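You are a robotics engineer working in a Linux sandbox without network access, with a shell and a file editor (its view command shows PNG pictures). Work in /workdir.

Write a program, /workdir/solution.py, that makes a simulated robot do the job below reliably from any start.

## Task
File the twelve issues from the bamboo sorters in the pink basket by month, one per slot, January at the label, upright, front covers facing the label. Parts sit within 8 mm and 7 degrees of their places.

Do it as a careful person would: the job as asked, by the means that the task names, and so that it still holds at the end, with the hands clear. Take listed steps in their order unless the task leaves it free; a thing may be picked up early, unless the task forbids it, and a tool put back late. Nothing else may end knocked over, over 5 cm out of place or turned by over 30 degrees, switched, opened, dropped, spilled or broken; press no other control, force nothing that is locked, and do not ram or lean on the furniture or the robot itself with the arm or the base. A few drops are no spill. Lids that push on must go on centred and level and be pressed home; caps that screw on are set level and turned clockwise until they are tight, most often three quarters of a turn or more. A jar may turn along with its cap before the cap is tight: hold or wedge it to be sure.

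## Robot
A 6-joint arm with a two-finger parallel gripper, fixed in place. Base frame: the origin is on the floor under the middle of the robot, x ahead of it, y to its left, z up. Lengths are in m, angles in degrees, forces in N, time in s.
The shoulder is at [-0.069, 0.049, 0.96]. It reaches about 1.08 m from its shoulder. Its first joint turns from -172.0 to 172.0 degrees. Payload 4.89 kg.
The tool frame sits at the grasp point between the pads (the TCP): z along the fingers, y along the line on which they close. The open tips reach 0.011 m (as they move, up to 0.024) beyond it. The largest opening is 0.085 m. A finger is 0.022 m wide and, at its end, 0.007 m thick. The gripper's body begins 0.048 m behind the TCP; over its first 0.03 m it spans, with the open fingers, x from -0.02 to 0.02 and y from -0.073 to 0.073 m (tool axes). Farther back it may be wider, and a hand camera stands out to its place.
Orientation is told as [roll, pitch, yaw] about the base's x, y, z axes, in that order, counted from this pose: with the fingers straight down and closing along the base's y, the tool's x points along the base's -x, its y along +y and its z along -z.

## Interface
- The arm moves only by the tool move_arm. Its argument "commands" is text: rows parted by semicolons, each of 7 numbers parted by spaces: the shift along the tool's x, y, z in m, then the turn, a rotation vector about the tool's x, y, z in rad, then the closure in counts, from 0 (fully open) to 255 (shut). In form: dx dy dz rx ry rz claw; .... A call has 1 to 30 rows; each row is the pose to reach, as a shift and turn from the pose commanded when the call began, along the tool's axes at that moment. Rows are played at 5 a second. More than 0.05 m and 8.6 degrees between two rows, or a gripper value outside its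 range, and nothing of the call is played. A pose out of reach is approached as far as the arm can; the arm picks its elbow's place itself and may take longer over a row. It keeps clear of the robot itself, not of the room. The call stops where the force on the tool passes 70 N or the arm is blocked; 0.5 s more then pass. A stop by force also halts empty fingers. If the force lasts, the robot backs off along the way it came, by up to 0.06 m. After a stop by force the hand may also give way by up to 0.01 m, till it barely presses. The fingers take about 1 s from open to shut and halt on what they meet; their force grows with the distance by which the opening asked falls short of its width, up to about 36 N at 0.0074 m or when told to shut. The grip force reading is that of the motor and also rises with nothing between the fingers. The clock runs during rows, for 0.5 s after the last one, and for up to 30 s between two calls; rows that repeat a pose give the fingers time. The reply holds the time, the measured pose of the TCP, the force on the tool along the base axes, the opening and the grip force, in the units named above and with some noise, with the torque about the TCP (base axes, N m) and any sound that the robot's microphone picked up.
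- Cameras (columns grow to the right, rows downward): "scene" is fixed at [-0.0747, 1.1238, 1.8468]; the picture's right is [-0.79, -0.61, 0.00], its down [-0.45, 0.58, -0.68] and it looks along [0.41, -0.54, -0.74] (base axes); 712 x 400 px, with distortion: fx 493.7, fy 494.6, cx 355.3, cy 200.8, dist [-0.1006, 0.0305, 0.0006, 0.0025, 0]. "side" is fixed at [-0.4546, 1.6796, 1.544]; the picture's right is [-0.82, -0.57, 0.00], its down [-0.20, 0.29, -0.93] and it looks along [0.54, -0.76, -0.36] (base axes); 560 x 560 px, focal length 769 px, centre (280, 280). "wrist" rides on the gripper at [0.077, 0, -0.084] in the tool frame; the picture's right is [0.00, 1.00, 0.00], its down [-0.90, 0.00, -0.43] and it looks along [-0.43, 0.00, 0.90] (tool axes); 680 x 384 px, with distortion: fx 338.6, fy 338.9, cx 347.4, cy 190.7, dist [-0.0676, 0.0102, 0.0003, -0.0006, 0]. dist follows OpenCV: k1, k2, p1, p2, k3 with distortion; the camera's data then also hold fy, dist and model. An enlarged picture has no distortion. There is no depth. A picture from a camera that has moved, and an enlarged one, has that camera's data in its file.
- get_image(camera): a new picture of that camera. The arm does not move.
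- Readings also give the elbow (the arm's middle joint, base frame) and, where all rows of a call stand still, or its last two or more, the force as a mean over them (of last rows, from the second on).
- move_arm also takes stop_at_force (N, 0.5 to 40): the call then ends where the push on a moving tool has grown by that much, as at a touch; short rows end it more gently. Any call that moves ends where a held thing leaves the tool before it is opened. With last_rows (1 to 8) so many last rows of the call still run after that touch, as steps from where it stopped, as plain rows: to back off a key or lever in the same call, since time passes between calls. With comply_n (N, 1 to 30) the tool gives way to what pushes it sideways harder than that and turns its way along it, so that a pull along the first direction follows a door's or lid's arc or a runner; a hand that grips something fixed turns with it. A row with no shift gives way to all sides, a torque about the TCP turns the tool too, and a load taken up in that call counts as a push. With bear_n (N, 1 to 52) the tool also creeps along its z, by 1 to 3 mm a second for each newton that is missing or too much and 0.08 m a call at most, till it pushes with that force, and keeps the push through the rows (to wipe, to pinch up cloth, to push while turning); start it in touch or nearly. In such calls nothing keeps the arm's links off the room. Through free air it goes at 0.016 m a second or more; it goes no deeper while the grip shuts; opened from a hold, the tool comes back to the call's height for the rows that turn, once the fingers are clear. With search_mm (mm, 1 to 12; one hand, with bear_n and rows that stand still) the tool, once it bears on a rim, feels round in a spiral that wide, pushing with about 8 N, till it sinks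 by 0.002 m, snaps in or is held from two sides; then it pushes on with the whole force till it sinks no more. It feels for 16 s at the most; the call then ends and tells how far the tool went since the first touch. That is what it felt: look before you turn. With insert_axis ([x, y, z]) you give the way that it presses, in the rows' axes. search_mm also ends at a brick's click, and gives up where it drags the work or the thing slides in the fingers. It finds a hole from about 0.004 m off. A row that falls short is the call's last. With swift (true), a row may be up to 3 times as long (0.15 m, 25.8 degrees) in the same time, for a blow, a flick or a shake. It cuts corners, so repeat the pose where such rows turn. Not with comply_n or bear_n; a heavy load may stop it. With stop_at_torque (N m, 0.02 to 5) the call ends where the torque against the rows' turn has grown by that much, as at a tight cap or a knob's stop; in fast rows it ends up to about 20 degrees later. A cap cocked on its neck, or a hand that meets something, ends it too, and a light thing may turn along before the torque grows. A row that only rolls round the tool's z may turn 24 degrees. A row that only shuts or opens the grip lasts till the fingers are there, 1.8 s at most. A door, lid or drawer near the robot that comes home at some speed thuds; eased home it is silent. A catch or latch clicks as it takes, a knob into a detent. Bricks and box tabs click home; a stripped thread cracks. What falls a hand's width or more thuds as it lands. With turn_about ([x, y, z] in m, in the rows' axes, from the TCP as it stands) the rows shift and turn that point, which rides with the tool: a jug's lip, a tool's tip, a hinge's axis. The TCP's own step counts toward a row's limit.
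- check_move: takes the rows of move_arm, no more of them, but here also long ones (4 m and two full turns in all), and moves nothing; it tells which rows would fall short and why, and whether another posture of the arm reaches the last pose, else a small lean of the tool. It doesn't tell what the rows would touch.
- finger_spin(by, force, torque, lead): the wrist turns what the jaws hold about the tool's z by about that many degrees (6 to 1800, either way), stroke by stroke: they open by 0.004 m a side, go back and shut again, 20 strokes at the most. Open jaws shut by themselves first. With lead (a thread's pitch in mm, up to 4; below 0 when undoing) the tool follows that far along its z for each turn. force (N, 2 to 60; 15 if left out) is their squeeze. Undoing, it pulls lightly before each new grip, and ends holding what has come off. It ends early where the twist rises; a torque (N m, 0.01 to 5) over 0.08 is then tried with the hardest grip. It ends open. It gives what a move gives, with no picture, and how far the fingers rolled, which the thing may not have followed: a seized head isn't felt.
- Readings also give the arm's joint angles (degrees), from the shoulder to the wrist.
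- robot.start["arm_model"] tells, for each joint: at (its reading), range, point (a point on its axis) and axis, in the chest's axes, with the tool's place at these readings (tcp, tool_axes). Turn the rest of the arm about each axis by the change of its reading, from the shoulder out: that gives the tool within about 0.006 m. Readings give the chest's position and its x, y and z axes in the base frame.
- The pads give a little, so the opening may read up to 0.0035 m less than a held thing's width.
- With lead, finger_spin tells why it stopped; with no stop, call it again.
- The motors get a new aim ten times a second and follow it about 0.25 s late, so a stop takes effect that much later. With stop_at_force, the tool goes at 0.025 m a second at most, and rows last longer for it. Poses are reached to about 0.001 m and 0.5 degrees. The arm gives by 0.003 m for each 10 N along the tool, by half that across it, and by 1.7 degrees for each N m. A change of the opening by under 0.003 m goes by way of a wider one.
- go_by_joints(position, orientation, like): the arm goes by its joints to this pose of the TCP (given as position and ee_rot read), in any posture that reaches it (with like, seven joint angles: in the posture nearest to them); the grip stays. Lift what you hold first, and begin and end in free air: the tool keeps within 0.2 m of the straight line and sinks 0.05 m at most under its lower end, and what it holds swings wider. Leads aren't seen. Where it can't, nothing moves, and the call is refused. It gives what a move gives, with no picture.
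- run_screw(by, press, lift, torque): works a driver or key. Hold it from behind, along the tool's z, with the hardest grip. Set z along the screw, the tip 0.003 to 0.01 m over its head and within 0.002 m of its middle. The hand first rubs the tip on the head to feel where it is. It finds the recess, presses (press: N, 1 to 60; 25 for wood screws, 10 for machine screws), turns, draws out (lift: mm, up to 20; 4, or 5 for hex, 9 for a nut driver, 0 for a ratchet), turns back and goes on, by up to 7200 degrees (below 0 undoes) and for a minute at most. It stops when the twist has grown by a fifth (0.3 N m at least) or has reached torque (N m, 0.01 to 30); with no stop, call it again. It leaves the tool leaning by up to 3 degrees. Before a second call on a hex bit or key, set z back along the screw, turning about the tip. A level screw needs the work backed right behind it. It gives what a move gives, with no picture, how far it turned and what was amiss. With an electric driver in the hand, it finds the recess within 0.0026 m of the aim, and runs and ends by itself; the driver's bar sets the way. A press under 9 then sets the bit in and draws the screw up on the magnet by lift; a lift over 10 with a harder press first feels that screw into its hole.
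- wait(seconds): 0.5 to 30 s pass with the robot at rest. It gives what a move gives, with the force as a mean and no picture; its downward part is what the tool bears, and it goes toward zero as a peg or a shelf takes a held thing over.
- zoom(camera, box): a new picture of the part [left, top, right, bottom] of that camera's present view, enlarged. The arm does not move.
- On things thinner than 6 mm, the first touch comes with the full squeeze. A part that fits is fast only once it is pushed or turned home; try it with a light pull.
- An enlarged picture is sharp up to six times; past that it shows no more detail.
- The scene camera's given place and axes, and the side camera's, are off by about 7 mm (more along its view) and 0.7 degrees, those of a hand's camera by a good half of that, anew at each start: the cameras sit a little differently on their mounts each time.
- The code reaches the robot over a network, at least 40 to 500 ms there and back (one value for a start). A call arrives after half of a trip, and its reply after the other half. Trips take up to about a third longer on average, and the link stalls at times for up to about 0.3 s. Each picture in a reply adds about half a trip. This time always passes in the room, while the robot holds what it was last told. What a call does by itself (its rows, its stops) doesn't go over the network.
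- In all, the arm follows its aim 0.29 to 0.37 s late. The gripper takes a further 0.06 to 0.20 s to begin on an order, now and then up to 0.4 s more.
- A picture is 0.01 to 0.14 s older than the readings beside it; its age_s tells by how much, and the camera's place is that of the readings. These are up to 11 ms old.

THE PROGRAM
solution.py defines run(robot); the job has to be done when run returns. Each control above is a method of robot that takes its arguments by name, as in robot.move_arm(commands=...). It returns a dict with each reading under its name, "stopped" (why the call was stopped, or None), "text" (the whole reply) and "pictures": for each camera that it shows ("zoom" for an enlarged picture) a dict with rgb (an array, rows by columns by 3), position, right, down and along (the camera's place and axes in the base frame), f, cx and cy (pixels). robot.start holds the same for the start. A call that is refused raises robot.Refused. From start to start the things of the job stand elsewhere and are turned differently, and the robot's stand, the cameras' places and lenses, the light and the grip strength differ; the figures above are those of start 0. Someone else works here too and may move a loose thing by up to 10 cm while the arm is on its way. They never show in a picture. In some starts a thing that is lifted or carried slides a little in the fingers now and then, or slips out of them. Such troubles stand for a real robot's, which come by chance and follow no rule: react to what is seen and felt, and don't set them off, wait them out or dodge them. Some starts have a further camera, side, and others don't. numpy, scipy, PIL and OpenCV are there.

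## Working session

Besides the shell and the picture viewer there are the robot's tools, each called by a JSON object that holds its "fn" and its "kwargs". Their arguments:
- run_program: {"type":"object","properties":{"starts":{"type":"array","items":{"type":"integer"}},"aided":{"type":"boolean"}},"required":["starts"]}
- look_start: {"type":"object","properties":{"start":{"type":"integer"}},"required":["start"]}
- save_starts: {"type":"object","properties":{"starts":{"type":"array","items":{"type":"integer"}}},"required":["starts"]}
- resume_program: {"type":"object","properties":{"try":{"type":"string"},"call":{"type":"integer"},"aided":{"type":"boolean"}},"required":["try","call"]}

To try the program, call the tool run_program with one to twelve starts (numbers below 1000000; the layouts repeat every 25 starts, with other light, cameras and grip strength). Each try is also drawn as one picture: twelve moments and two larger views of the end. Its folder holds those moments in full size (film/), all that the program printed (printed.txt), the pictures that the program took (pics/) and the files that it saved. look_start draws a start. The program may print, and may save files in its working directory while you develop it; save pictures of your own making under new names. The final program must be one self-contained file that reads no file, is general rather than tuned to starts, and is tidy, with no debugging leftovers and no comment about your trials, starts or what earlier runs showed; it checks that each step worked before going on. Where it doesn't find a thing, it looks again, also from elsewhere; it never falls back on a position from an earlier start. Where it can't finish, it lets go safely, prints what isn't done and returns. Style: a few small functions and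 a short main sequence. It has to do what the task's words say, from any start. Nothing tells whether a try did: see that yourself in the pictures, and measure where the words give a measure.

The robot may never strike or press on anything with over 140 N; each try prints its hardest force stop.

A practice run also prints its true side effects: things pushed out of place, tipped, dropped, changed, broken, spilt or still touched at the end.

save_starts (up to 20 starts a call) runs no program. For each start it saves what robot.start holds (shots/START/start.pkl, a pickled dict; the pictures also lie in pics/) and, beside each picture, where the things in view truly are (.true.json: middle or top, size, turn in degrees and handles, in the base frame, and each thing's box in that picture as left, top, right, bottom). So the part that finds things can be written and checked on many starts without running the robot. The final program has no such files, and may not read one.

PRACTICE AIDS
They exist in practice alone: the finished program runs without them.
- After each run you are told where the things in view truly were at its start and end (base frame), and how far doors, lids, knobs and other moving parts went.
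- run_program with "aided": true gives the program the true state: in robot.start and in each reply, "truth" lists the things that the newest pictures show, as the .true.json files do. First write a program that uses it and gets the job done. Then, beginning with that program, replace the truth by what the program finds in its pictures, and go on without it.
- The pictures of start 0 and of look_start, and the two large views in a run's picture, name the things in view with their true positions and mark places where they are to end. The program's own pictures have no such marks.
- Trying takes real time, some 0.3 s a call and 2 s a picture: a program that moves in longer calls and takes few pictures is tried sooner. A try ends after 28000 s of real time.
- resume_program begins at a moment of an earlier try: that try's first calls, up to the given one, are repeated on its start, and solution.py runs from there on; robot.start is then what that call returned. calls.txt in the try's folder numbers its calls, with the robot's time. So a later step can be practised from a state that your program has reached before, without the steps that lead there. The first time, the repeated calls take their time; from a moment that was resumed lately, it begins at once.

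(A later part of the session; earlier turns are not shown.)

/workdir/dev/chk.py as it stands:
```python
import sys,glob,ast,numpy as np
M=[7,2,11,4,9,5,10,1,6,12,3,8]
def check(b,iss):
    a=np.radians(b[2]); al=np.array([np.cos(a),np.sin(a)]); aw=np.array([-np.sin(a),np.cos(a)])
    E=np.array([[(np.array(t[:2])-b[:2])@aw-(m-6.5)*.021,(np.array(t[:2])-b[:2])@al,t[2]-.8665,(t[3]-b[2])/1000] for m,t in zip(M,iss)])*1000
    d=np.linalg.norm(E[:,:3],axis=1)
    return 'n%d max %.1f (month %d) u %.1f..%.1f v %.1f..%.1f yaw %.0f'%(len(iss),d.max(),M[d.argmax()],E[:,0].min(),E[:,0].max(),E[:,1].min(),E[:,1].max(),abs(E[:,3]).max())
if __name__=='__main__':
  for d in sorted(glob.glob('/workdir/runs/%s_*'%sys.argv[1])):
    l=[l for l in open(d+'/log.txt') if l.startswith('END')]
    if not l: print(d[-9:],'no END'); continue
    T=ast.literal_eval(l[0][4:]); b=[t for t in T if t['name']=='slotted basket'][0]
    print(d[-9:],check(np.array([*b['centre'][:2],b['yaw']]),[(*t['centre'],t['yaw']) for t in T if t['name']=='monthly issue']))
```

{"fn": "run_program", "kwargs": {"starts": [600,601,602,603,604,605,606,607,608,609,610,613]}}

```text
start 600: the program ran to its end; ended at 835 s after 445 calls; force stops 0; side effects: none; picture: runs/027_start600/film.png
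truly, at the start (base frame, m): slotted basket middle [0.552, 0.54, 0.769], turned -42.0 degrees; monthly issue middle [0.234, 0.66, 0.87], turned -41.0 degrees; monthly issue middle [0.258, 0.683, 0.87], turned -41.0 degrees; monthly issue middle [0.281, 0.709, 0.87], turned 139.0 degrees; monthly issue middle [0.301, 0.736, 0.87], turned 139.0 degrees; monthly issue middle [0.328, 0.758, 0.87], turned -41.0 degrees; monthly issue middle [0.348, 0.786, 0.87], turned -41.0 degrees; monthly issue middle [0.628, 0.243, 0.87], turned -49.0 degrees; monthly issue middle [0.654, 0.265, 0.87], turned -49.0 degrees; monthly issue middle [0.684, 0.283, 0.87], turned 131.0 degrees; monthly issue middle [0.709, 0.306, 0.87], turned -49.0 degrees; monthly issue middle [0.735, 0.328, 0.87], turned -49.0 degrees; monthly issue middle [0.759, 0.352, 0.87], turned -49.0 degrees; bamboo sorter middle [0.692, 0.294, 0.757], turned -49.0 degrees
truly, at the end (base frame, m): slotted basket middle [0.552, 0.54, 0.769], turned -42.0 degrees; monthly issue middle [0.562, 0.55, 0.866], turned -42.0 degrees; monthly issue middle [0.493, 0.47, 0.866], turned -42.0 degrees; monthly issue middle [0.62, 0.61, 0.866], turned -42.0 degrees; monthly issue middle [0.521, 0.501, 0.866], turned -42.0 degrees; monthly issue middle [0.591, 0.579, 0.867], turned -42.0 degrees; monthly issue middle [0.533, 0.518, 0.867], turned -42.0 degrees; monthly issue middle [0.602, 0.593, 0.866], turned -42.0 degrees; monthly issue middle [0.477, 0.456, 0.866], turned -42.0 degrees; monthly issue middle [0.55, 0.532, 0.866], turned -42.0 degrees; monthly issue middle [0.63, 0.624, 0.866], turned -42.0 degrees; monthly issue middle [0.507, 0.485, 0.867], turned -42.0 degrees; monthly issue middle [0.575, 0.565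, 0.866], turned -42.0 degrees
truly, parts that move: front half of issue eighteen turns from 0 (shut) to 178 (open) degrees: -0 at the start, -0 to -0 on the way, -0 at the end; parcel scale tare button slides from 0 (shut) to 2 (open) mm: -0 at the start, -0 to -0 on the way, -0 at the end
November slipped out of the fingers.
September slipped out of the fingers.
All twelve are filed.

start 601: the program ran to its end; ended at 930 s after 451 calls; force stops 0; side effects: none; picture: runs/027_start601/film.png
truly, at the start (base frame, m): slotted basket middle [0.598, 0.541, 0.769], turned -48.0 degrees; monthly issue middle [0.312, 0.653, 0.87], turned -40.0 degrees; monthly issue middle [0.337, 0.677, 0.87], turned -40.0 degrees; monthly issue middle [0.358, 0.703, 0.87], turned 140.0 degrees; monthly issue middle [0.378, 0.731, 0.87], turned 140.0 degrees; monthly issue middle [0.405, 0.753, 0.87], turned -40.0 degrees; monthly issue middle [0.424, 0.781, 0.87], turned -40.0 degrees; monthly issue middle [0.72, 0.252, 0.87], turned -36.0 degrees; monthly issue middle [0.74, 0.279, 0.87], turned -36.0 degrees; monthly issue middle [0.764, 0.303, 0.87], turned 144.0 degrees; monthly issue middle [0.784, 0.331, 0.87], turned -36.0 degrees; monthly issue middle [0.804, 0.359, 0.87], turned -36.0 degrees; monthly issue middle [0.821, 0.388, 0.87], turned -36.0 degrees
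truly, at the end (base frame, m): slotted basket middle [0.597, 0.536, 0.769], turned -48.0 degrees; monthly issue middle [0.608, 0.544, 0.866], turned -48.0 degrees; monthly issue middle [0.529, 0.474, 0.866], turned -48.0 degrees; monthly issue middle [0.671, 0.598, 0.867], turned -49.0 degrees; monthly issue middle [0.559, 0.499, 0.866], turned -49.0 degrees; monthly issue middle [0.639, 0.572, 0.866], turned -48.0 degrees; monthly issue middle [0.576, 0.516, 0.866], turned -48.0 degrees; monthly issue middle [0.653, 0.583, 0.866], turned -49.0 degrees; monthly issue middle [0.51, 0.459, 0.866], turned -49.0 degrees; monthly issue middle [0.591, 0.53, 0.867], turned -49.0 degrees; monthly issue middle [0.686, 0.613, 0.867], turned -48.0 degrees; monthly issue middle [0.545, 0.49, 0.866], turned -48.0 degrees; monthly issue middle [0.621, 0.556, 0.866], turned -49.0 degrees
truly, parts that move: front half of issue eighteen turns from 0 (shut) to 178 (open) degrees: -0 at the start, -0 to -0 on the way, -0 at the end; parcel scale tare button slides from 0 (shut) to 2 (open) mm: -0 at the start, -0 to -0 on the way, -0 at the end
April slipped out of the fingers.
All twelve are filed.

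start 602: the program ran to its end; ended at 809 s after 412 calls; force stops 0; side effects: none; picture: runs/027_start602/film.png
truly, at the start (base frame, m): slotted basket middle [0.54, 0.514, 0.769], turned -46.0 degrees; monthly issue middle [0.256, 0.636, 0.87], turned -50.0 degrees; monthly issue middle [0.283, 0.656, 0.87], turned -50.0 degrees; monthly issue middle [0.309, 0.678, 0.87], turned 130.0 degrees; monthly issue middle [0.333, 0.702, 0.87], turned 130.0 degrees; monthly issue middle [0.363, 0.719, 0.87], turned -50.0 degrees; monthly issue middle [0.387, 0.744, 0.87], turned -50.0 degrees; monthly issue middle [0.674, 0.22, 0.87], turned -43.0 degrees; monthly issue middle [0.697, 0.245, 0.87], turned -43.0 degrees; monthly issue middle [0.724, 0.266, 0.87], turned 137.0 degrees; monthly issue middle [0.747, 0.291, 0.87], turned -43.0 degrees; monthly issue middle [0.77, 0.316, 0.87], turned -43.0 degrees; monthly issue middle [0.791, 0.343, 0.87], turned -43.0 degrees; bamboo sorter middle [0.731, 0.278, 0.757], turned -43.0 degrees
truly, at the end (base frame, m): slotted basket middle [0.54, 0.514, 0.769], turned -46.0 degrees; monthly issue middle [0.552, 0.522, 0.866], turned -46.0 degrees; monthly issue middle [0.475, 0.449, 0.867], turned -46.0 degrees; monthly issue middle [0.609, 0.583, 0.867], turned -46.0 degrees; monthly issue middle [0.502, 0.481, 0.867], turned -46.0 degrees; monthly issue middle [0.58, 0.552, 0.866], turned -46.0 degrees; monthly issue middle [0.521, 0.494, 0.866], turned -46.0 degrees; monthly issue middle [0.597, 0.566, 0.866], turned -46.0 degrees; monthly issue middle [0.456, 0.434, 0.866], turned -46.0 degrees; monthly issue middle [0.534, 0.51, 0.866], turned -46.0 degrees; monthly issue middle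 [0.625, 0.597, 0.866], turned -46.0 degrees; monthly issue middle [0.49, 0.464, 0.867], turned -46.0 degrees; monthly issue middle [0.565, 0.537, 0.867], turned -46.0 degrees
truly, parts that move: front half of issue eighteen turns from 0 (shut) to 178 (open) degrees: -0 at the start, -0 to -0 on the way, -0 at the end; parcel scale tare button slides from 0 (shut) to 2 (open) mm: -0 at the start, -0 to -0 on the way, -0 at the end
All twelve are filed.

start 603: the program ran to its end; ended at 841 s after 422 calls; force stops 0; side effects: none; picture: runs/027_start603/film.png
truly, at the start (base frame, m): slotted basket middle [0.605, 0.478, 0.769], turned -46.0 degrees; monthly issue middle [0.302, 0.593, 0.87], turned -50.0 degrees; monthly issue middle [0.33, 0.613, 0.87], turned -50.0 degrees; monthly issue middle [0.357, 0.634, 0.87], turned 130.0 degrees; monthly issue middle [0.381, 0.659, 0.87], turned 130.0 degrees; monthly issue middle [0.411, 0.676, 0.87], turned -50.0 degrees; monthly issue middle [0.435, 0.7, 0.87], turned -50.0 degrees; monthly issue middle [0.702, 0.177, 0.87], turned -39.0 degrees; monthly issue middle [0.724, 0.203, 0.87], turned -39.0 degrees; monthly issue middle [0.75, 0.226, 0.87], turned 141.0 degrees; monthly issue middle [0.771, 0.252, 0.87], turned -39.0 degrees; monthly issue middle [0.793, 0.278, 0.87], turned -39.0 degrees; monthly issue middle [0.812, 0.306, 0.87], turned -39.0 degrees; bamboo sorter middle [0.372, 0.648, 0.757], turned -50.0 degrees
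truly, at the end (base frame, m): slotted basket middle [0.605, 0.478, 0.769], turned -46.0 degrees; monthly issue middle [0.615, 0.487, 0.867], turned -46.0 degrees; monthly issue middle [0.541, 0.414, 0.866], turned -46.0 degrees; monthly issue middle [0.676, 0.545, 0.867], turned -46.0 degrees; monthly issue middle [0.57, 0.443, 0.867], turned -46.0 degrees; monthly issue middle [0.645, 0.516, 0.867], turned -46.0 degrees; monthly issue middle [0.586, 0.457, 0.866], turned -46.0 degrees; monthly issue middle [0.659, 0.531, 0.867], turned -46.0 degrees; monthly issue middle [0.522, 0.398, 0.866], turned -46.0 degrees; monthly issue middle [0.6, 0.473, 0.866], turned -46.0 degrees; monthly issue middle [0.69, 0.561, 0.866], turned -46.0 degrees; monthly issue middle [0.555, 0.429, 0.866], turned -46.0 degrees; monthly issue middle [0.628, 0.5, 0.866], turned -46.0 degrees
truly, parts that move: front half of issue eighteen turns from 0 (shut) to 178 (open) degrees: -0 at the start, -0 to -0 on the way, -0 at the end; parcel scale tare button slides from 0 (shut) to 2 (open) mm: -0 at the start, -0 to -0 on the way, -0 at the end
April slipped out of the fingers.
April slipped out of the fingers.
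All twelve are filed.

start 604: the program ran to its end; ended at 923 s after 438 calls; force stops 0; side effects: none; picture: runs/027_start604/film.png
truly, at the start (base frame, m): slotted basket middle [0.664, 0.527, 0.769], turned -46.0 degrees; monthly issue middle [0.349, 0.615, 0.87], turned -45.0 degrees; monthly issue middle [0.375, 0.637, 0.87], turned -45.0 degrees; monthly issue middle [0.399, 0.661, 0.87], turned 135.0 degrees; monthly issue middle [0.421, 0.687, 0.87], turned 135.0 degrees; monthly issue middle [0.45, 0.706, 0.87], turned -45.0 degrees; monthly issue middle [0.472, 0.733, 0.87], turned -45.0 degrees; monthly issue middle [0.761, 0.209, 0.87], turned -35.0 degrees; monthly issue middle [0.781, 0.237, 0.87], turned -35.0 degrees; monthly issue middle [0.805, 0.261, 0.87], turned 145.0 degrees; monthly issue middle [0.825, 0.289, 0.87], turned -35.0 degrees; monthly issue middle [0.844, 0.317, 0.87], turned -35.0 degrees; monthly issue middle [0.861, 0.347, 0.87], turned -35.0 degrees
truly, at the end (base frame, m): slotted basket middle [0.662, 0.524, 0.769], turned -45.0 degrees; monthly issue middle [0.672, 0.532, 0.867], turned -45.0 degrees; monthly issue middle [0.597, 0.459, 0.867], turned -45.0 degrees; monthly issue middle [0.731, 0.593, 0.866], turned -45.0 degrees; monthly issue middle [0.626, 0.489, 0.867], turned -45.0 degrees; monthly issue middle [0.702, 0.563, 0.866], turned -45.0 degrees; monthly issue middle [0.642, 0.504, 0.866], turned -45.0 degrees; monthly issue middle [0.716, 0.578, 0.867], turned -45.0 degrees; monthly issue middle [0.582, 0.446, 0.866], turned -45.0 degrees; monthly issue middle [0.657, 0.519, 0.866], turned -45.0 degrees; monthly issue middle [0.746, 0.608, 0.866], turned -45.0 degrees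; monthly issue middle [0.612, 0.474, 0.867], turned -45.0 degrees; monthly issue middle [0.688, 0.547, 0.866], turned -45.0 degrees
truly, parts that move: front half of issue eighteen turns from 0 (shut) to 178 (open) degrees: -0 at the start, -0 to -0 on the way, -0 at the end; parcel scale tare button slides from 0 (shut) to 2 (open) mm: -0 at the start, -0 to -0 on the way, -0 at the end
All twelve are filed.

start 605: the program ran to its end; ended at 757 s after 412 calls; force stops 0; side effects: none; picture: runs/027_start605/film.png
truly, at the start (base frame, m): slotted basket middle [0.443, 0.552, 0.769], turned -50.0 degrees; monthly issue middle [0.162, 0.66, 0.87], turned -42.0 degrees; monthly issue middle [0.187, 0.683, 0.87], turned -42.0 degrees; monthly issue middle [0.21, 0.708, 0.87], turned 138.0 degrees; monthly issue middle [0.23, 0.735, 0.87], turned 138.0 degrees; monthly issue middle [0.258, 0.756, 0.87], turned -42.0 degrees; monthly issue middle [0.278, 0.784, 0.87], turned -42.0 degrees; monthly issue middle [0.589, 0.232, 0.87], turned -40.0 degrees; monthly issue middle [0.611, 0.258, 0.87], turned -40.0 degrees; monthly issue middle [0.637, 0.28, 0.87], turned 140.0 degrees; monthly issue middle [0.659, 0.306, 0.87], turned -40.0 degrees; monthly issue middle [0.681, 0.332, 0.87], turned -40.0 degrees; monthly issue middle [0.701, 0.36, 0.87], turned -40.0 degrees; bamboo sorter middle [0.644, 0.292, 0.757], turned -40.0 degrees
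truly, at the end (base frame, m): slotted basket middle [0.443, 0.552, 0.769], turned -50.0 degrees; monthly issue middle [0.454, 0.56, 0.866], turned -50.0 degrees; monthly issue middle [0.373, 0.493, 0.867], turned -50.0 degrees; monthly issue middle [0.519, 0.614, 0.866], turned -50.0 degrees; monthly issue middle [0.406, 0.519, 0.866], turned -50.0 degrees; monthly issue middle [0.485, 0.587, 0.866], turned -50.0 degrees; monthly issue middle [0.421, 0.535, 0.866], turned -50.0 degrees; monthly issue middle [0.503, 0.6, 0.866], turned -50.0 degrees; monthly issue middle [0.358, 0.479, 0.866], turned -50.0 degrees; monthly issue middle [0.438, 0.546, 0.867], turned -50.0 degrees; monthly issue middle [0.533, 0.628, 0.867], turned -50.0 degrees; monthly issue middle [0.39, 0.506, 0.866], turned -50.0 degrees; monthly issue middle [0.47, 0.572, 0.867], turned -51.0 degrees
truly, parts that move: front half of issue eighteen turns from 0 (shut) to 178 (open) degrees: -0 at the start, -0 to -0 on the way, -0 at the end; parcel scale tare button slides from 0 (shut) to 2 (open) mm: -0 at the start, -0 to -0 on the way, -0 at the end
All twelve are filed.

start 606: the program ran to its end; ended at 928 s after 445 calls; force stops 0; side effects: none; picture: runs/027_start606/film.png
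truly, at the start (base frame, m): slotted basket middle [0.583, 0.526, 0.769], turned -48.0 degrees; monthly issue middle [0.309, 0.655, 0.87], turned -36.0 degrees; monthly issue middle [0.331, 0.681, 0.87], turned -36.0 degrees; monthly issue middle [0.351, 0.709, 0.87], turned 144.0 degrees; monthly issue middle [0.369, 0.738, 0.87], turned 144.0 degrees; monthly issue middle [0.393, 0.762, 0.87], turned -36.0 degrees; monthly issue middle [0.411, 0.792, 0.87], turned -36.0 degrees; monthly issue middle [0.692, 0.246, 0.87], turned -45.0 degrees; monthly issue middle [0.716, 0.27, 0.87], turned -45.0 degrees; monthly issue middle [0.744, 0.29, 0.87], turned 135.0 degrees; monthly issue middle [0.768, 0.314, 0.87], turned -45.0 degrees; monthly issue middle [0.792, 0.338, 0.87], turned -45.0 degrees; monthly issue middle [0.814, 0.364, 0.87], turned -45.0 degrees
truly, at the end (base frame, m): slotted basket middle [0.583, 0.526, 0.769], turned -48.0 degrees; monthly issue middle [0.593, 0.535, 0.867], turned -47.0 degrees; monthly issue middle [0.515, 0.464, 0.867], turned -47.0 degrees; monthly issue middle [0.652, 0.594, 0.867], turned -48.0 degrees; monthly issue middle [0.546, 0.494, 0.866], turned -48.0 degrees; monthly issue middle [0.622, 0.562, 0.866], turned -48.0 degrees; monthly issue middle [0.561, 0.508, 0.866], turned -47.0 degrees; monthly issue middle [0.64, 0.578, 0.867], turned -48.0 degrees; monthly issue middle [0.499, 0.446, 0.866], turned -47.0 degrees; monthly issue middle [0.574, 0.523, 0.867], turned -47.0 degrees; monthly issue middle [0.67, 0.608, 0.866], turned -48.0 degrees; monthly issue middle [0.531, 0.479, 0.866], turned -48.0 degrees; monthly issue middle [0.608, 0.551, 0.866], turned -48.0 degrees
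truly, parts that move: parcel scale tare button slides from 0 (shut) to 2 (open) mm: -0 at the start, -0 to -0 on the way, -0 at the end; front half of issue eighteen turns from 0 (shut) to 178 (open) degrees: -0 at the start, -0 to -0 on the way, -0 at the end
June slipped out of the fingers.
May slipped out of the fingers.
All twelve are filed.

start 607: the program ran to its end; ended at 821 s after 411 calls; force stops 0; side effects: none; picture: runs/027_start607/film.png
truly, at the start (base frame, m): slotted basket middle [0.483, 0.512, 0.769], turned -44.0 degrees; monthly issue middle [0.201, 0.622, 0.87], turned -49.0 degrees; monthly issue middle [0.229, 0.642, 0.87], turned -49.0 degrees; monthly issue middle [0.254, 0.664, 0.87], turned 131.0 degrees; monthly issue middle [0.278, 0.689, 0.87], turned 131.0 degrees; monthly issue middle [0.308, 0.706, 0.87], turned -49.0 degrees; monthly issue middle [0.332, 0.731, 0.87], turned -49.0 degrees; monthly issue middle [0.58, 0.239, 0.87], turned -44.0 degrees; monthly issue middle [0.604, 0.263, 0.87], turned -44.0 degrees; monthly issue middle [0.632, 0.284, 0.87], turned 136.0 degrees; monthly issue middle [0.655, 0.308, 0.87], turned -44.0 degrees; monthly issue middle [0.679, 0.332, 0.87], turned -44.0 degrees; monthly issue middle [0.701, 0.359, 0.87], turned -44.0 degrees; bamboo sorter middle [0.639, 0.295, 0.757], turned -44.0 degrees
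truly, at the end (base frame, m): slotted basket middle [0.483, 0.512, 0.769], turned -44.0 degrees; monthly issue middle [0.494, 0.521, 0.866], turned -44.0 degrees; monthly issue middle [0.416, 0.442, 0.867], turned -44.0 degrees; monthly issue middle [0.551, 0.582, 0.866], turned -44.0 degrees; monthly issue middle [0.448, 0.478, 0.866], turned -44.0 degrees; monthly issue middle [0.523, 0.551, 0.866], turned -44.0 degrees; monthly issue middle [0.464, 0.492, 0.866], turned -44.0 degrees; monthly issue middle [0.538, 0.566, 0.866], turned -44.0 degrees; monthly issue middle [0.403, 0.429, 0.866], turned -44.0 degrees; monthly issue middle [0.477, 0.508, 0.867], turned -44.0 degrees; monthly issue middle [0.567, 0.597, 0.866], turned -44.0 degrees; monthly issue middle [0.436, 0.461, 0.866], turned -44.0 degrees; monthly issue middle [0.509, 0.536, 0.866], turned -44.0 degrees
truly, parts that move: front half of issue eighteen turns from 0 (shut) to 178 (open) degrees: -0 at the start, -0 to -0 on the way, -0 at the end; parcel scale tare button slides from 0 (shut) to 2 (open) mm: -0 at the start, -0 to -0 on the way, -0 at the end
All twelve are filed.

start 608: the program ran to its end; ended at 834 s after 435 calls; force stops 0; side effects: none; picture: runs/027_start608/film.png
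truly, at the start (base frame, m): slotted basket middle [0.57, 0.599, 0.769], turned -43.0 degrees; monthly issue middle [0.278, 0.686, 0.87], turned -45.0 degrees; monthly issue middle [0.304, 0.708, 0.87], turned -45.0 degrees; monthly issue middle [0.328, 0.732, 0.87], turned 135.0 degrees; monthly issue middle [0.35, 0.758, 0.87], turned 135.0 degrees; monthly issue middle [0.379, 0.778, 0.87], turned -45.0 degrees; monthly issue middle [0.401, 0.804, 0.87], turned -45.0 degrees; monthly issue middle [0.663, 0.318, 0.87], turned -65.0 degrees; monthly issue middle [0.694, 0.333, 0.87], turned -65.0 degrees; monthly issue middle [0.728, 0.342, 0.87], turned 115.0 degrees; monthly issue middle [0.758, 0.356, 0.87], turned -65.0 degrees; monthly issue middle [0.789, 0.371, 0.87], turned -65.0 degrees; monthly issue middle [0.818, 0.388, 0.87], turned -65.0 degrees
truly, at the end (base frame, m): slotted basket middle [0.566, 0.597, 0.769], turned -44.0 degrees; monthly issue middle [0.577, 0.606, 0.866], turned -44.0 degrees; monthly issue middle [0.503, 0.531, 0.867], turned -44.0 degrees; monthly issue middle [0.634, 0.668, 0.866], turned -44.0 degrees; monthly issue middle [0.533, 0.561, 0.866], turned -44.0 degrees; monthly issue middle [0.605, 0.635, 0.867], turned -44.0 degrees; monthly issue middle [0.546, 0.576, 0.867], turned -44.0 degrees; monthly issue middle [0.62, 0.651, 0.867], turned -44.0 degrees; monthly issue middle [0.487, 0.512, 0.866], turned -44.0 degrees; monthly issue middle [0.561, 0.592, 0.866], turned -44.0 degrees; monthly issue middle [0.645, 0.68, 0.866], turned -44.0 degrees; monthly issue middle [0.518, 0.545, 0.867], turned -44.0 degrees; monthly issue middle [0.59, 0.621, 0.867], turned -44.0 degrees
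truly, parts that move: front half of issue eighteen turns from 0 (shut) to 178 (open) degrees: -0 at the start, -0 to -0 on the way, -0 at the end; parcel scale tare button slides from 0 (shut) to 2 (open) mm: -0 at the start, -0 to -0 on the way, -0 at the end
All twelve are filed.

start 609: the program ran to its end; ended at 870 s after 412 calls; force stops 0; side effects: none; picture: runs/027_start609/film.png
truly, at the start (base frame, m): slotted basket middle [0.61, 0.499, 0.769], turned -47.0 degrees; monthly issue middle [0.349, 0.615, 0.87], turned -45.0 degrees; monthly issue middle [0.375, 0.637, 0.87], turned -45.0 degrees; monthly issue middle [0.399, 0.661, 0.87], turned 135.0 degrees; monthly issue middle [0.421, 0.687, 0.87], turned 135.0 degrees; monthly issue middle [0.449, 0.707, 0.87], turned -45.0 degrees; monthly issue middle [0.471, 0.733, 0.87], turned -45.0 degrees; monthly issue middle [0.733, 0.236, 0.87], turned -49.0 degrees; monthly issue middle [0.759, 0.258, 0.87], turned -49.0 degrees; monthly issue middle [0.788, 0.275, 0.87], turned 131.0 degrees; monthly issue middle [0.814, 0.298, 0.87], turned -49.0 degrees; monthly issue middle [0.84, 0.32, 0.87], turned -49.0 degrees; monthly issue middle [0.864, 0.344, 0.87], turned -49.0 degrees; bamboo sorter middle [0.797, 0.287, 0.757], turned -49.0 degrees
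truly, at the end (base frame, m): slotted basket middle [0.61, 0.499, 0.769], turned -47.0 degrees; monthly issue middle [0.619, 0.508, 0.867], turned -47.0 degrees; monthly issue middle [0.543, 0.436, 0.866], turned -47.0 degrees; monthly issue middle [0.681, 0.565, 0.866], turned -47.0 degrees; monthly issue middle [0.574, 0.463, 0.867], turned -47.0 degrees; monthly issue middle [0.648, 0.537, 0.867], turned -47.0 degrees; monthly issue middle [0.589, 0.48, 0.866], turned -47.0 degrees; monthly issue middle [0.665, 0.551, 0.867], turned -47.0 degrees; monthly issue middle [0.526, 0.419, 0.866], turned -47.0 degrees; monthly issue middle [0.602, 0.49, 0.866], turned -47.0 degrees; monthly issue middle [0.695, 0.581, 0.867], turned -47.0 degrees; monthly issue middle [0.555, 0.448, 0.866], turned -47.0 degrees; monthly issue middle [0.635, 0.522, 0.866], turned -47.0 degrees
truly, parts that move: parcel scale tare button slides from 0 (shut) to 2 (open) mm: -0 at the start, -0 to -0 on the way, -0 at the end; front half of issue eighteen turns from 0 (shut) to 178 (open) degrees: -0 at the start, -0 to -0 on the way, -0 at the end
All twelve are filed.

start 610: the program ran to its end; ended at 870 s after 435 calls; force stops 0; side effects: none; picture: runs/027_start610/film.png
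truly, at the start (base frame, m): slotted basket middle [0.545, 0.577, 0.769], turned -37.0 degrees; monthly issue middle [0.228, 0.662, 0.87], turned -45.0 degrees; monthly issue middle [0.254, 0.684, 0.87], turned -45.0 degrees; monthly issue middle [0.278, 0.708, 0.87], turned 135.0 degrees; monthly issue middle [0.3, 0.734, 0.87], turned 135.0 degrees; monthly issue middle [0.328, 0.754, 0.87], turned -45.0 degrees; monthly issue middle [0.35, 0.78, 0.87], turned -45.0 degrees; monthly issue middle [0.648, 0.258, 0.87], turned -43.0 degrees; monthly issue middle [0.671, 0.283, 0.87], turned -43.0 degrees; monthly issue middle [0.698, 0.304, 0.87], turned 137.0 degrees; monthly issue middle [0.721, 0.329, 0.87], turned -43.0 degrees; monthly issue middle [0.744, 0.354, 0.87], turned -43.0 degrees; monthly issue middle [0.765, 0.381, 0.87], turned -43.0 degrees; bamboo sorter middle [0.292, 0.723, 0.757], turned -45.0 degrees
truly, at the end (base frame, m): slotted basket middle [0.543, 0.572, 0.769], turned -37.0 degrees; monthly issue middle [0.55, 0.579, 0.866], turned -37.0 degrees; monthly issue middle [0.488, 0.5, 0.866], turned -37.0 degrees; monthly issue middle [0.601, 0.651, 0.866], turned -37.0 degrees; monthly issue middle [0.511, 0.535, 0.866], turned -37.0 degrees; monthly issue middle [0.576, 0.616, 0.867], turned -37.0 degrees; monthly issue middle [0.525, 0.55, 0.866], turned -37.0 degrees; monthly issue middle [0.589, 0.634, 0.866], turned -37.0 degrees; monthly issue middle [0.473, 0.48, 0.866], turned -37.0 degrees; monthly issue middle [0.538, 0.568, 0.866], turned -37.0 degrees; monthly issue middle [0.615, 0.667, 0.866], turned -37.0 degrees; monthly issue middle [0.501, 0.516, 0.866], turned -37.0 degrees; monthly issue middle [0.564, 0.6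, 0.866], turned -37.0 degrees
truly, parts that move: parcel scale tare button slides from 0 (shut) to 2 (open) mm: -0 at the start, -0 to -0 on the way, -0 at the end; front half of issue eighteen turns from 0 (shut) to 178 (open) degrees: -0 at the start, -0 to -0 on the way, -0 at the end
All twelve are filed.

start 613: the program ran to its end; ended at 973 s after 435 calls; force stops 0; side effects: none; picture: runs/027_start613/film.png
truly, at the start (base frame, m): slotted basket middle [0.512, 0.602, 0.769], turned -47.0 degrees; monthly issue middle [0.243, 0.721, 0.87], turned -45.0 degrees; monthly issue middle [0.269, 0.743, 0.87], turned -45.0 degrees; monthly issue middle [0.293, 0.767, 0.87], turned 135.0 degrees; monthly issue middle [0.315, 0.793, 0.87], turned 135.0 degrees; monthly issue middle [0.343, 0.813, 0.87], turned -45.0 degrees; monthly issue middle [0.365, 0.839, 0.87], turned -45.0 degrees; monthly issue middle [0.644, 0.327, 0.87], turned -53.0 degrees; monthly issue middle [0.672, 0.347, 0.87], turned -53.0 degrees; monthly issue middle [0.702, 0.363, 0.87], turned 127.0 degrees; monthly issue middle [0.73, 0.383, 0.87], turned -53.0 degrees; monthly issue middle [0.757, 0.403, 0.87], turned -53.0 degrees; monthly issue middle [0.782, 0.426, 0.87], turned -53.0 degrees
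truly, at the end (base frame, m): slotted basket middle [0.511, 0.599, 0.769], turned -47.0 degrees; monthly issue middle [0.522, 0.608, 0.866], turned -47.0 degrees; monthly issue middle [0.443, 0.537, 0.867], turned -47.0 degrees; monthly issue middle [0.581, 0.667, 0.867], turned -47.0 degrees; monthly issue middle [0.472, 0.567, 0.867], turned -47.0 degrees; monthly issue middle [0.552, 0.636, 0.866], turned -47.0 degrees; monthly issue middle [0.489, 0.582, 0.866], turned -47.0 degrees; monthly issue middle [0.567, 0.65, 0.867], turned -47.0 degrees; monthly issue middle [0.429, 0.523, 0.866], turned -47.0 degrees; monthly issue middle [0.505, 0.595, 0.866], turned -47.0 degrees; monthly issue middle [0.598, 0.679, 0.867], turned -47.0 degrees; monthly issue middle [0.46, 0.551, 0.866], turned -47.0 degrees; monthly issue middle [0.537, 0.622, 0.866], turned -47.0 degrees
truly, parts that move: parcel scale tare button slides from 0 (shut) to 2 (open) mm: -0 at the start, -0 to -0 on the way, -0 at the end; front half of issue eighteen turns from 0 (shut) to 178 (open) degrees: -0 at the start, -0 to -0 on the way, -0 at the end
All twelve are filed.
```

```bash
cd /workdir && cat > /tmp/r27.txt <<'EOF'
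600 552 540 -42|562 550 493 470 620 610 521 501 591 579 533 518 602 593 477 456 550 532 630 624 507 485 575 565
601 597 536 -48.4|608 544 529 474 671 598 559 499 639 572 576 516 653 583 510 459 591 530 686 613 545 490 621 556
602 540 514 -46|552 522 475 449 609 583 502 481 580 552 521 494 597 566 456 434 534 510 625 597 490 464 565 537
603 605 478 -46|615 487 541 414 676 545 570 443 645 516 586 457 659 531 522 398 600 473 690 561 555 429 628 500
604 662 524 -45|672 532 597 459 731 593 626 489 702 563 642 504 716 578 582 446 657 519 746 608 612 474 688 547
605 443 552 -50|454 560 373 493 519 614 406 519 485 587 421 535 503 600 358 479 438 546 533 628 390 506 470 572
606 583 526 -48|593 535 515 464 652 594 546 494 622 562 561 508 640 578 499 446 574 523 670 608 531 479 608 551
607 483 512 -44|494 521 416 442 551 582 448 478 523 551 464 492 538 566 403 429 477 508 567 597 436 461 509 536
608 566 597 -44|577 606 503 531 634 668 533 561 605 635 546 576 620 651 487 512 561 592 645 680 518 545 590 621
609 610 499 -47|619 508 543 436 681 565 574 463 648 537 589 480 665 551 526 419 602 490 695 581 555 448 635 522
610 543 572 -37|550 579 488 500 601 651 511 535 576 616 525 550 589 634 473 480 538 568 615 667 501 516 564 600
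613 511 599 -47|522 608 443 537 581 667 472 567 552 636 489 582 567 650 429 523 505 595 598 679 460 551 537 622
EOF
cat dev/e21.py; python3 dev/e21.py /tmp/r27.txt; wc -l solution.py; md5sum solution.py; ls runs | tail -15
```

```text
import sys; sys.path.insert(0,'/workdir/dev')
from chk import check
import numpy as np
D='''12 523 576 -46|534 584 458 512 593 645 486 542 564 613 504 554 578 628 439 496 516 572 609 658 471 523 548 599
13 512 600 -47|521 611 443 539 584 667 476 567 551 638 489 582 568 652 427 521 506 595 599 680 459 553 537 624
14 476 568 -48|486 577 407 507 548 633 439 536 517 606 454 549 533 620 393 492 471 563 563 648 424 521 500 592
15 453 544 -45|463 554 388 480 521 614 416 510 492 584 433 525 507 599 374 464 446 540 537 627 402 496 477 569
16 502 537 -44|509 544 435 469 571 606 468 501 543 576 482 516 556 591 423 453 498 531 585 623 453 485 528 560
17 509 598 -46|520 607 443 535 581 664 475 563 549 637 487 580 565 650 425 517 504 593 594 680 459 548 534 621
18 582 558 -46|593 567 517 494 654 623 546 524 623 595 561 539 638 610 498 478 577 551 669 639 530 509 605 583
19 494 589 -49|504 598 426 529 566 656 456 558 534 623 474 570 551 640 408 512 488 585 582 668 442 541 519 612
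20 478 647 -45|487 656 412 579 545 717 443 612 516 686 458 627 532 701 396 564 470 644 561 730 429 597 502 672
21 480 558 -41|490 566 418 490 544 631 448 520 515 599 461 537 531 616 405 469 475 553 557 648 433 504 503 583
22 496 583 -42|504 593 436 515 562 655 463 547 535 623 473 557 546 640 419 496 491 578 575 670 449 531 519 608
23 457 629 -43|468 638 395 562 522 701 422 595 492 668 437 608 510 683 380 543 451 624 539 715 407 575 481 652'''
if __name__=='__main__':
  for l in (open(sys.argv[1]).read().strip() if len(sys.argv)>1 else D).split('\n'):
    a,b=l.split('|'); s,x,y,w=map(float,a.split()); P=np.array(b.split(),float).reshape(12,2)/1000
    print(int(s),check(np.array([x/1000,y/1000,w]),[(*p,0.8665,w) for p in P]))
600 n12 max 5.0 (month 6) u -0.9..3.6 v 0.4..3.9 yaw 0
601 n12 max 4.1 (month 3) u -0.7..4.1 v -0.2..2.8 yaw 0
602 n12 max 4.5 (month 7) u -0.5..3.9 v -2.7..2.6 yaw 0
603 n12 max 4.3 (month 2) u 0.2..4.0 v -0.7..1.9 yaw 0
604 n12 max 4.0 (month 1) u 2.2..3.8 v -1.4..2.1 yaw 0
605 n12 max 3.9 (month 5) u 2.0..3.7 v -1.1..2.0 yaw 0
606 n12 max 4.9 (month 11) u -0.5..4.0 v -4.4..3.2 yaw 0
607 n12 max 4.5 (month 3) u -2.4..4.2 v -1.6..2.1 yaw 0
608 n12 max 4.0 (month 7) u -0.9..3.8 v -0.8..2.2 yaw 0
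609 n12 max 3.3 (month 12) u -1.5..3.2 v -2.0..1.8 yaw 0
610 n12 max 4.9 (month 4) u -0.7..4.3 v -3.3..1.4 yaw 0
613 n12 max 4.6 (month 5) u 2.2..3.8 v -3.2..0.9 yaw 0
769 solution.py
2dbca6d5bb36985bd01942d7465881a8  solution.py
026_start505
026_start506
026_start507
027_start600
027_start601
027_start602
027_start603
027_start604
027_start605
027_start606
027_start607
027_start608
027_start609
027_start610
027_start613
```

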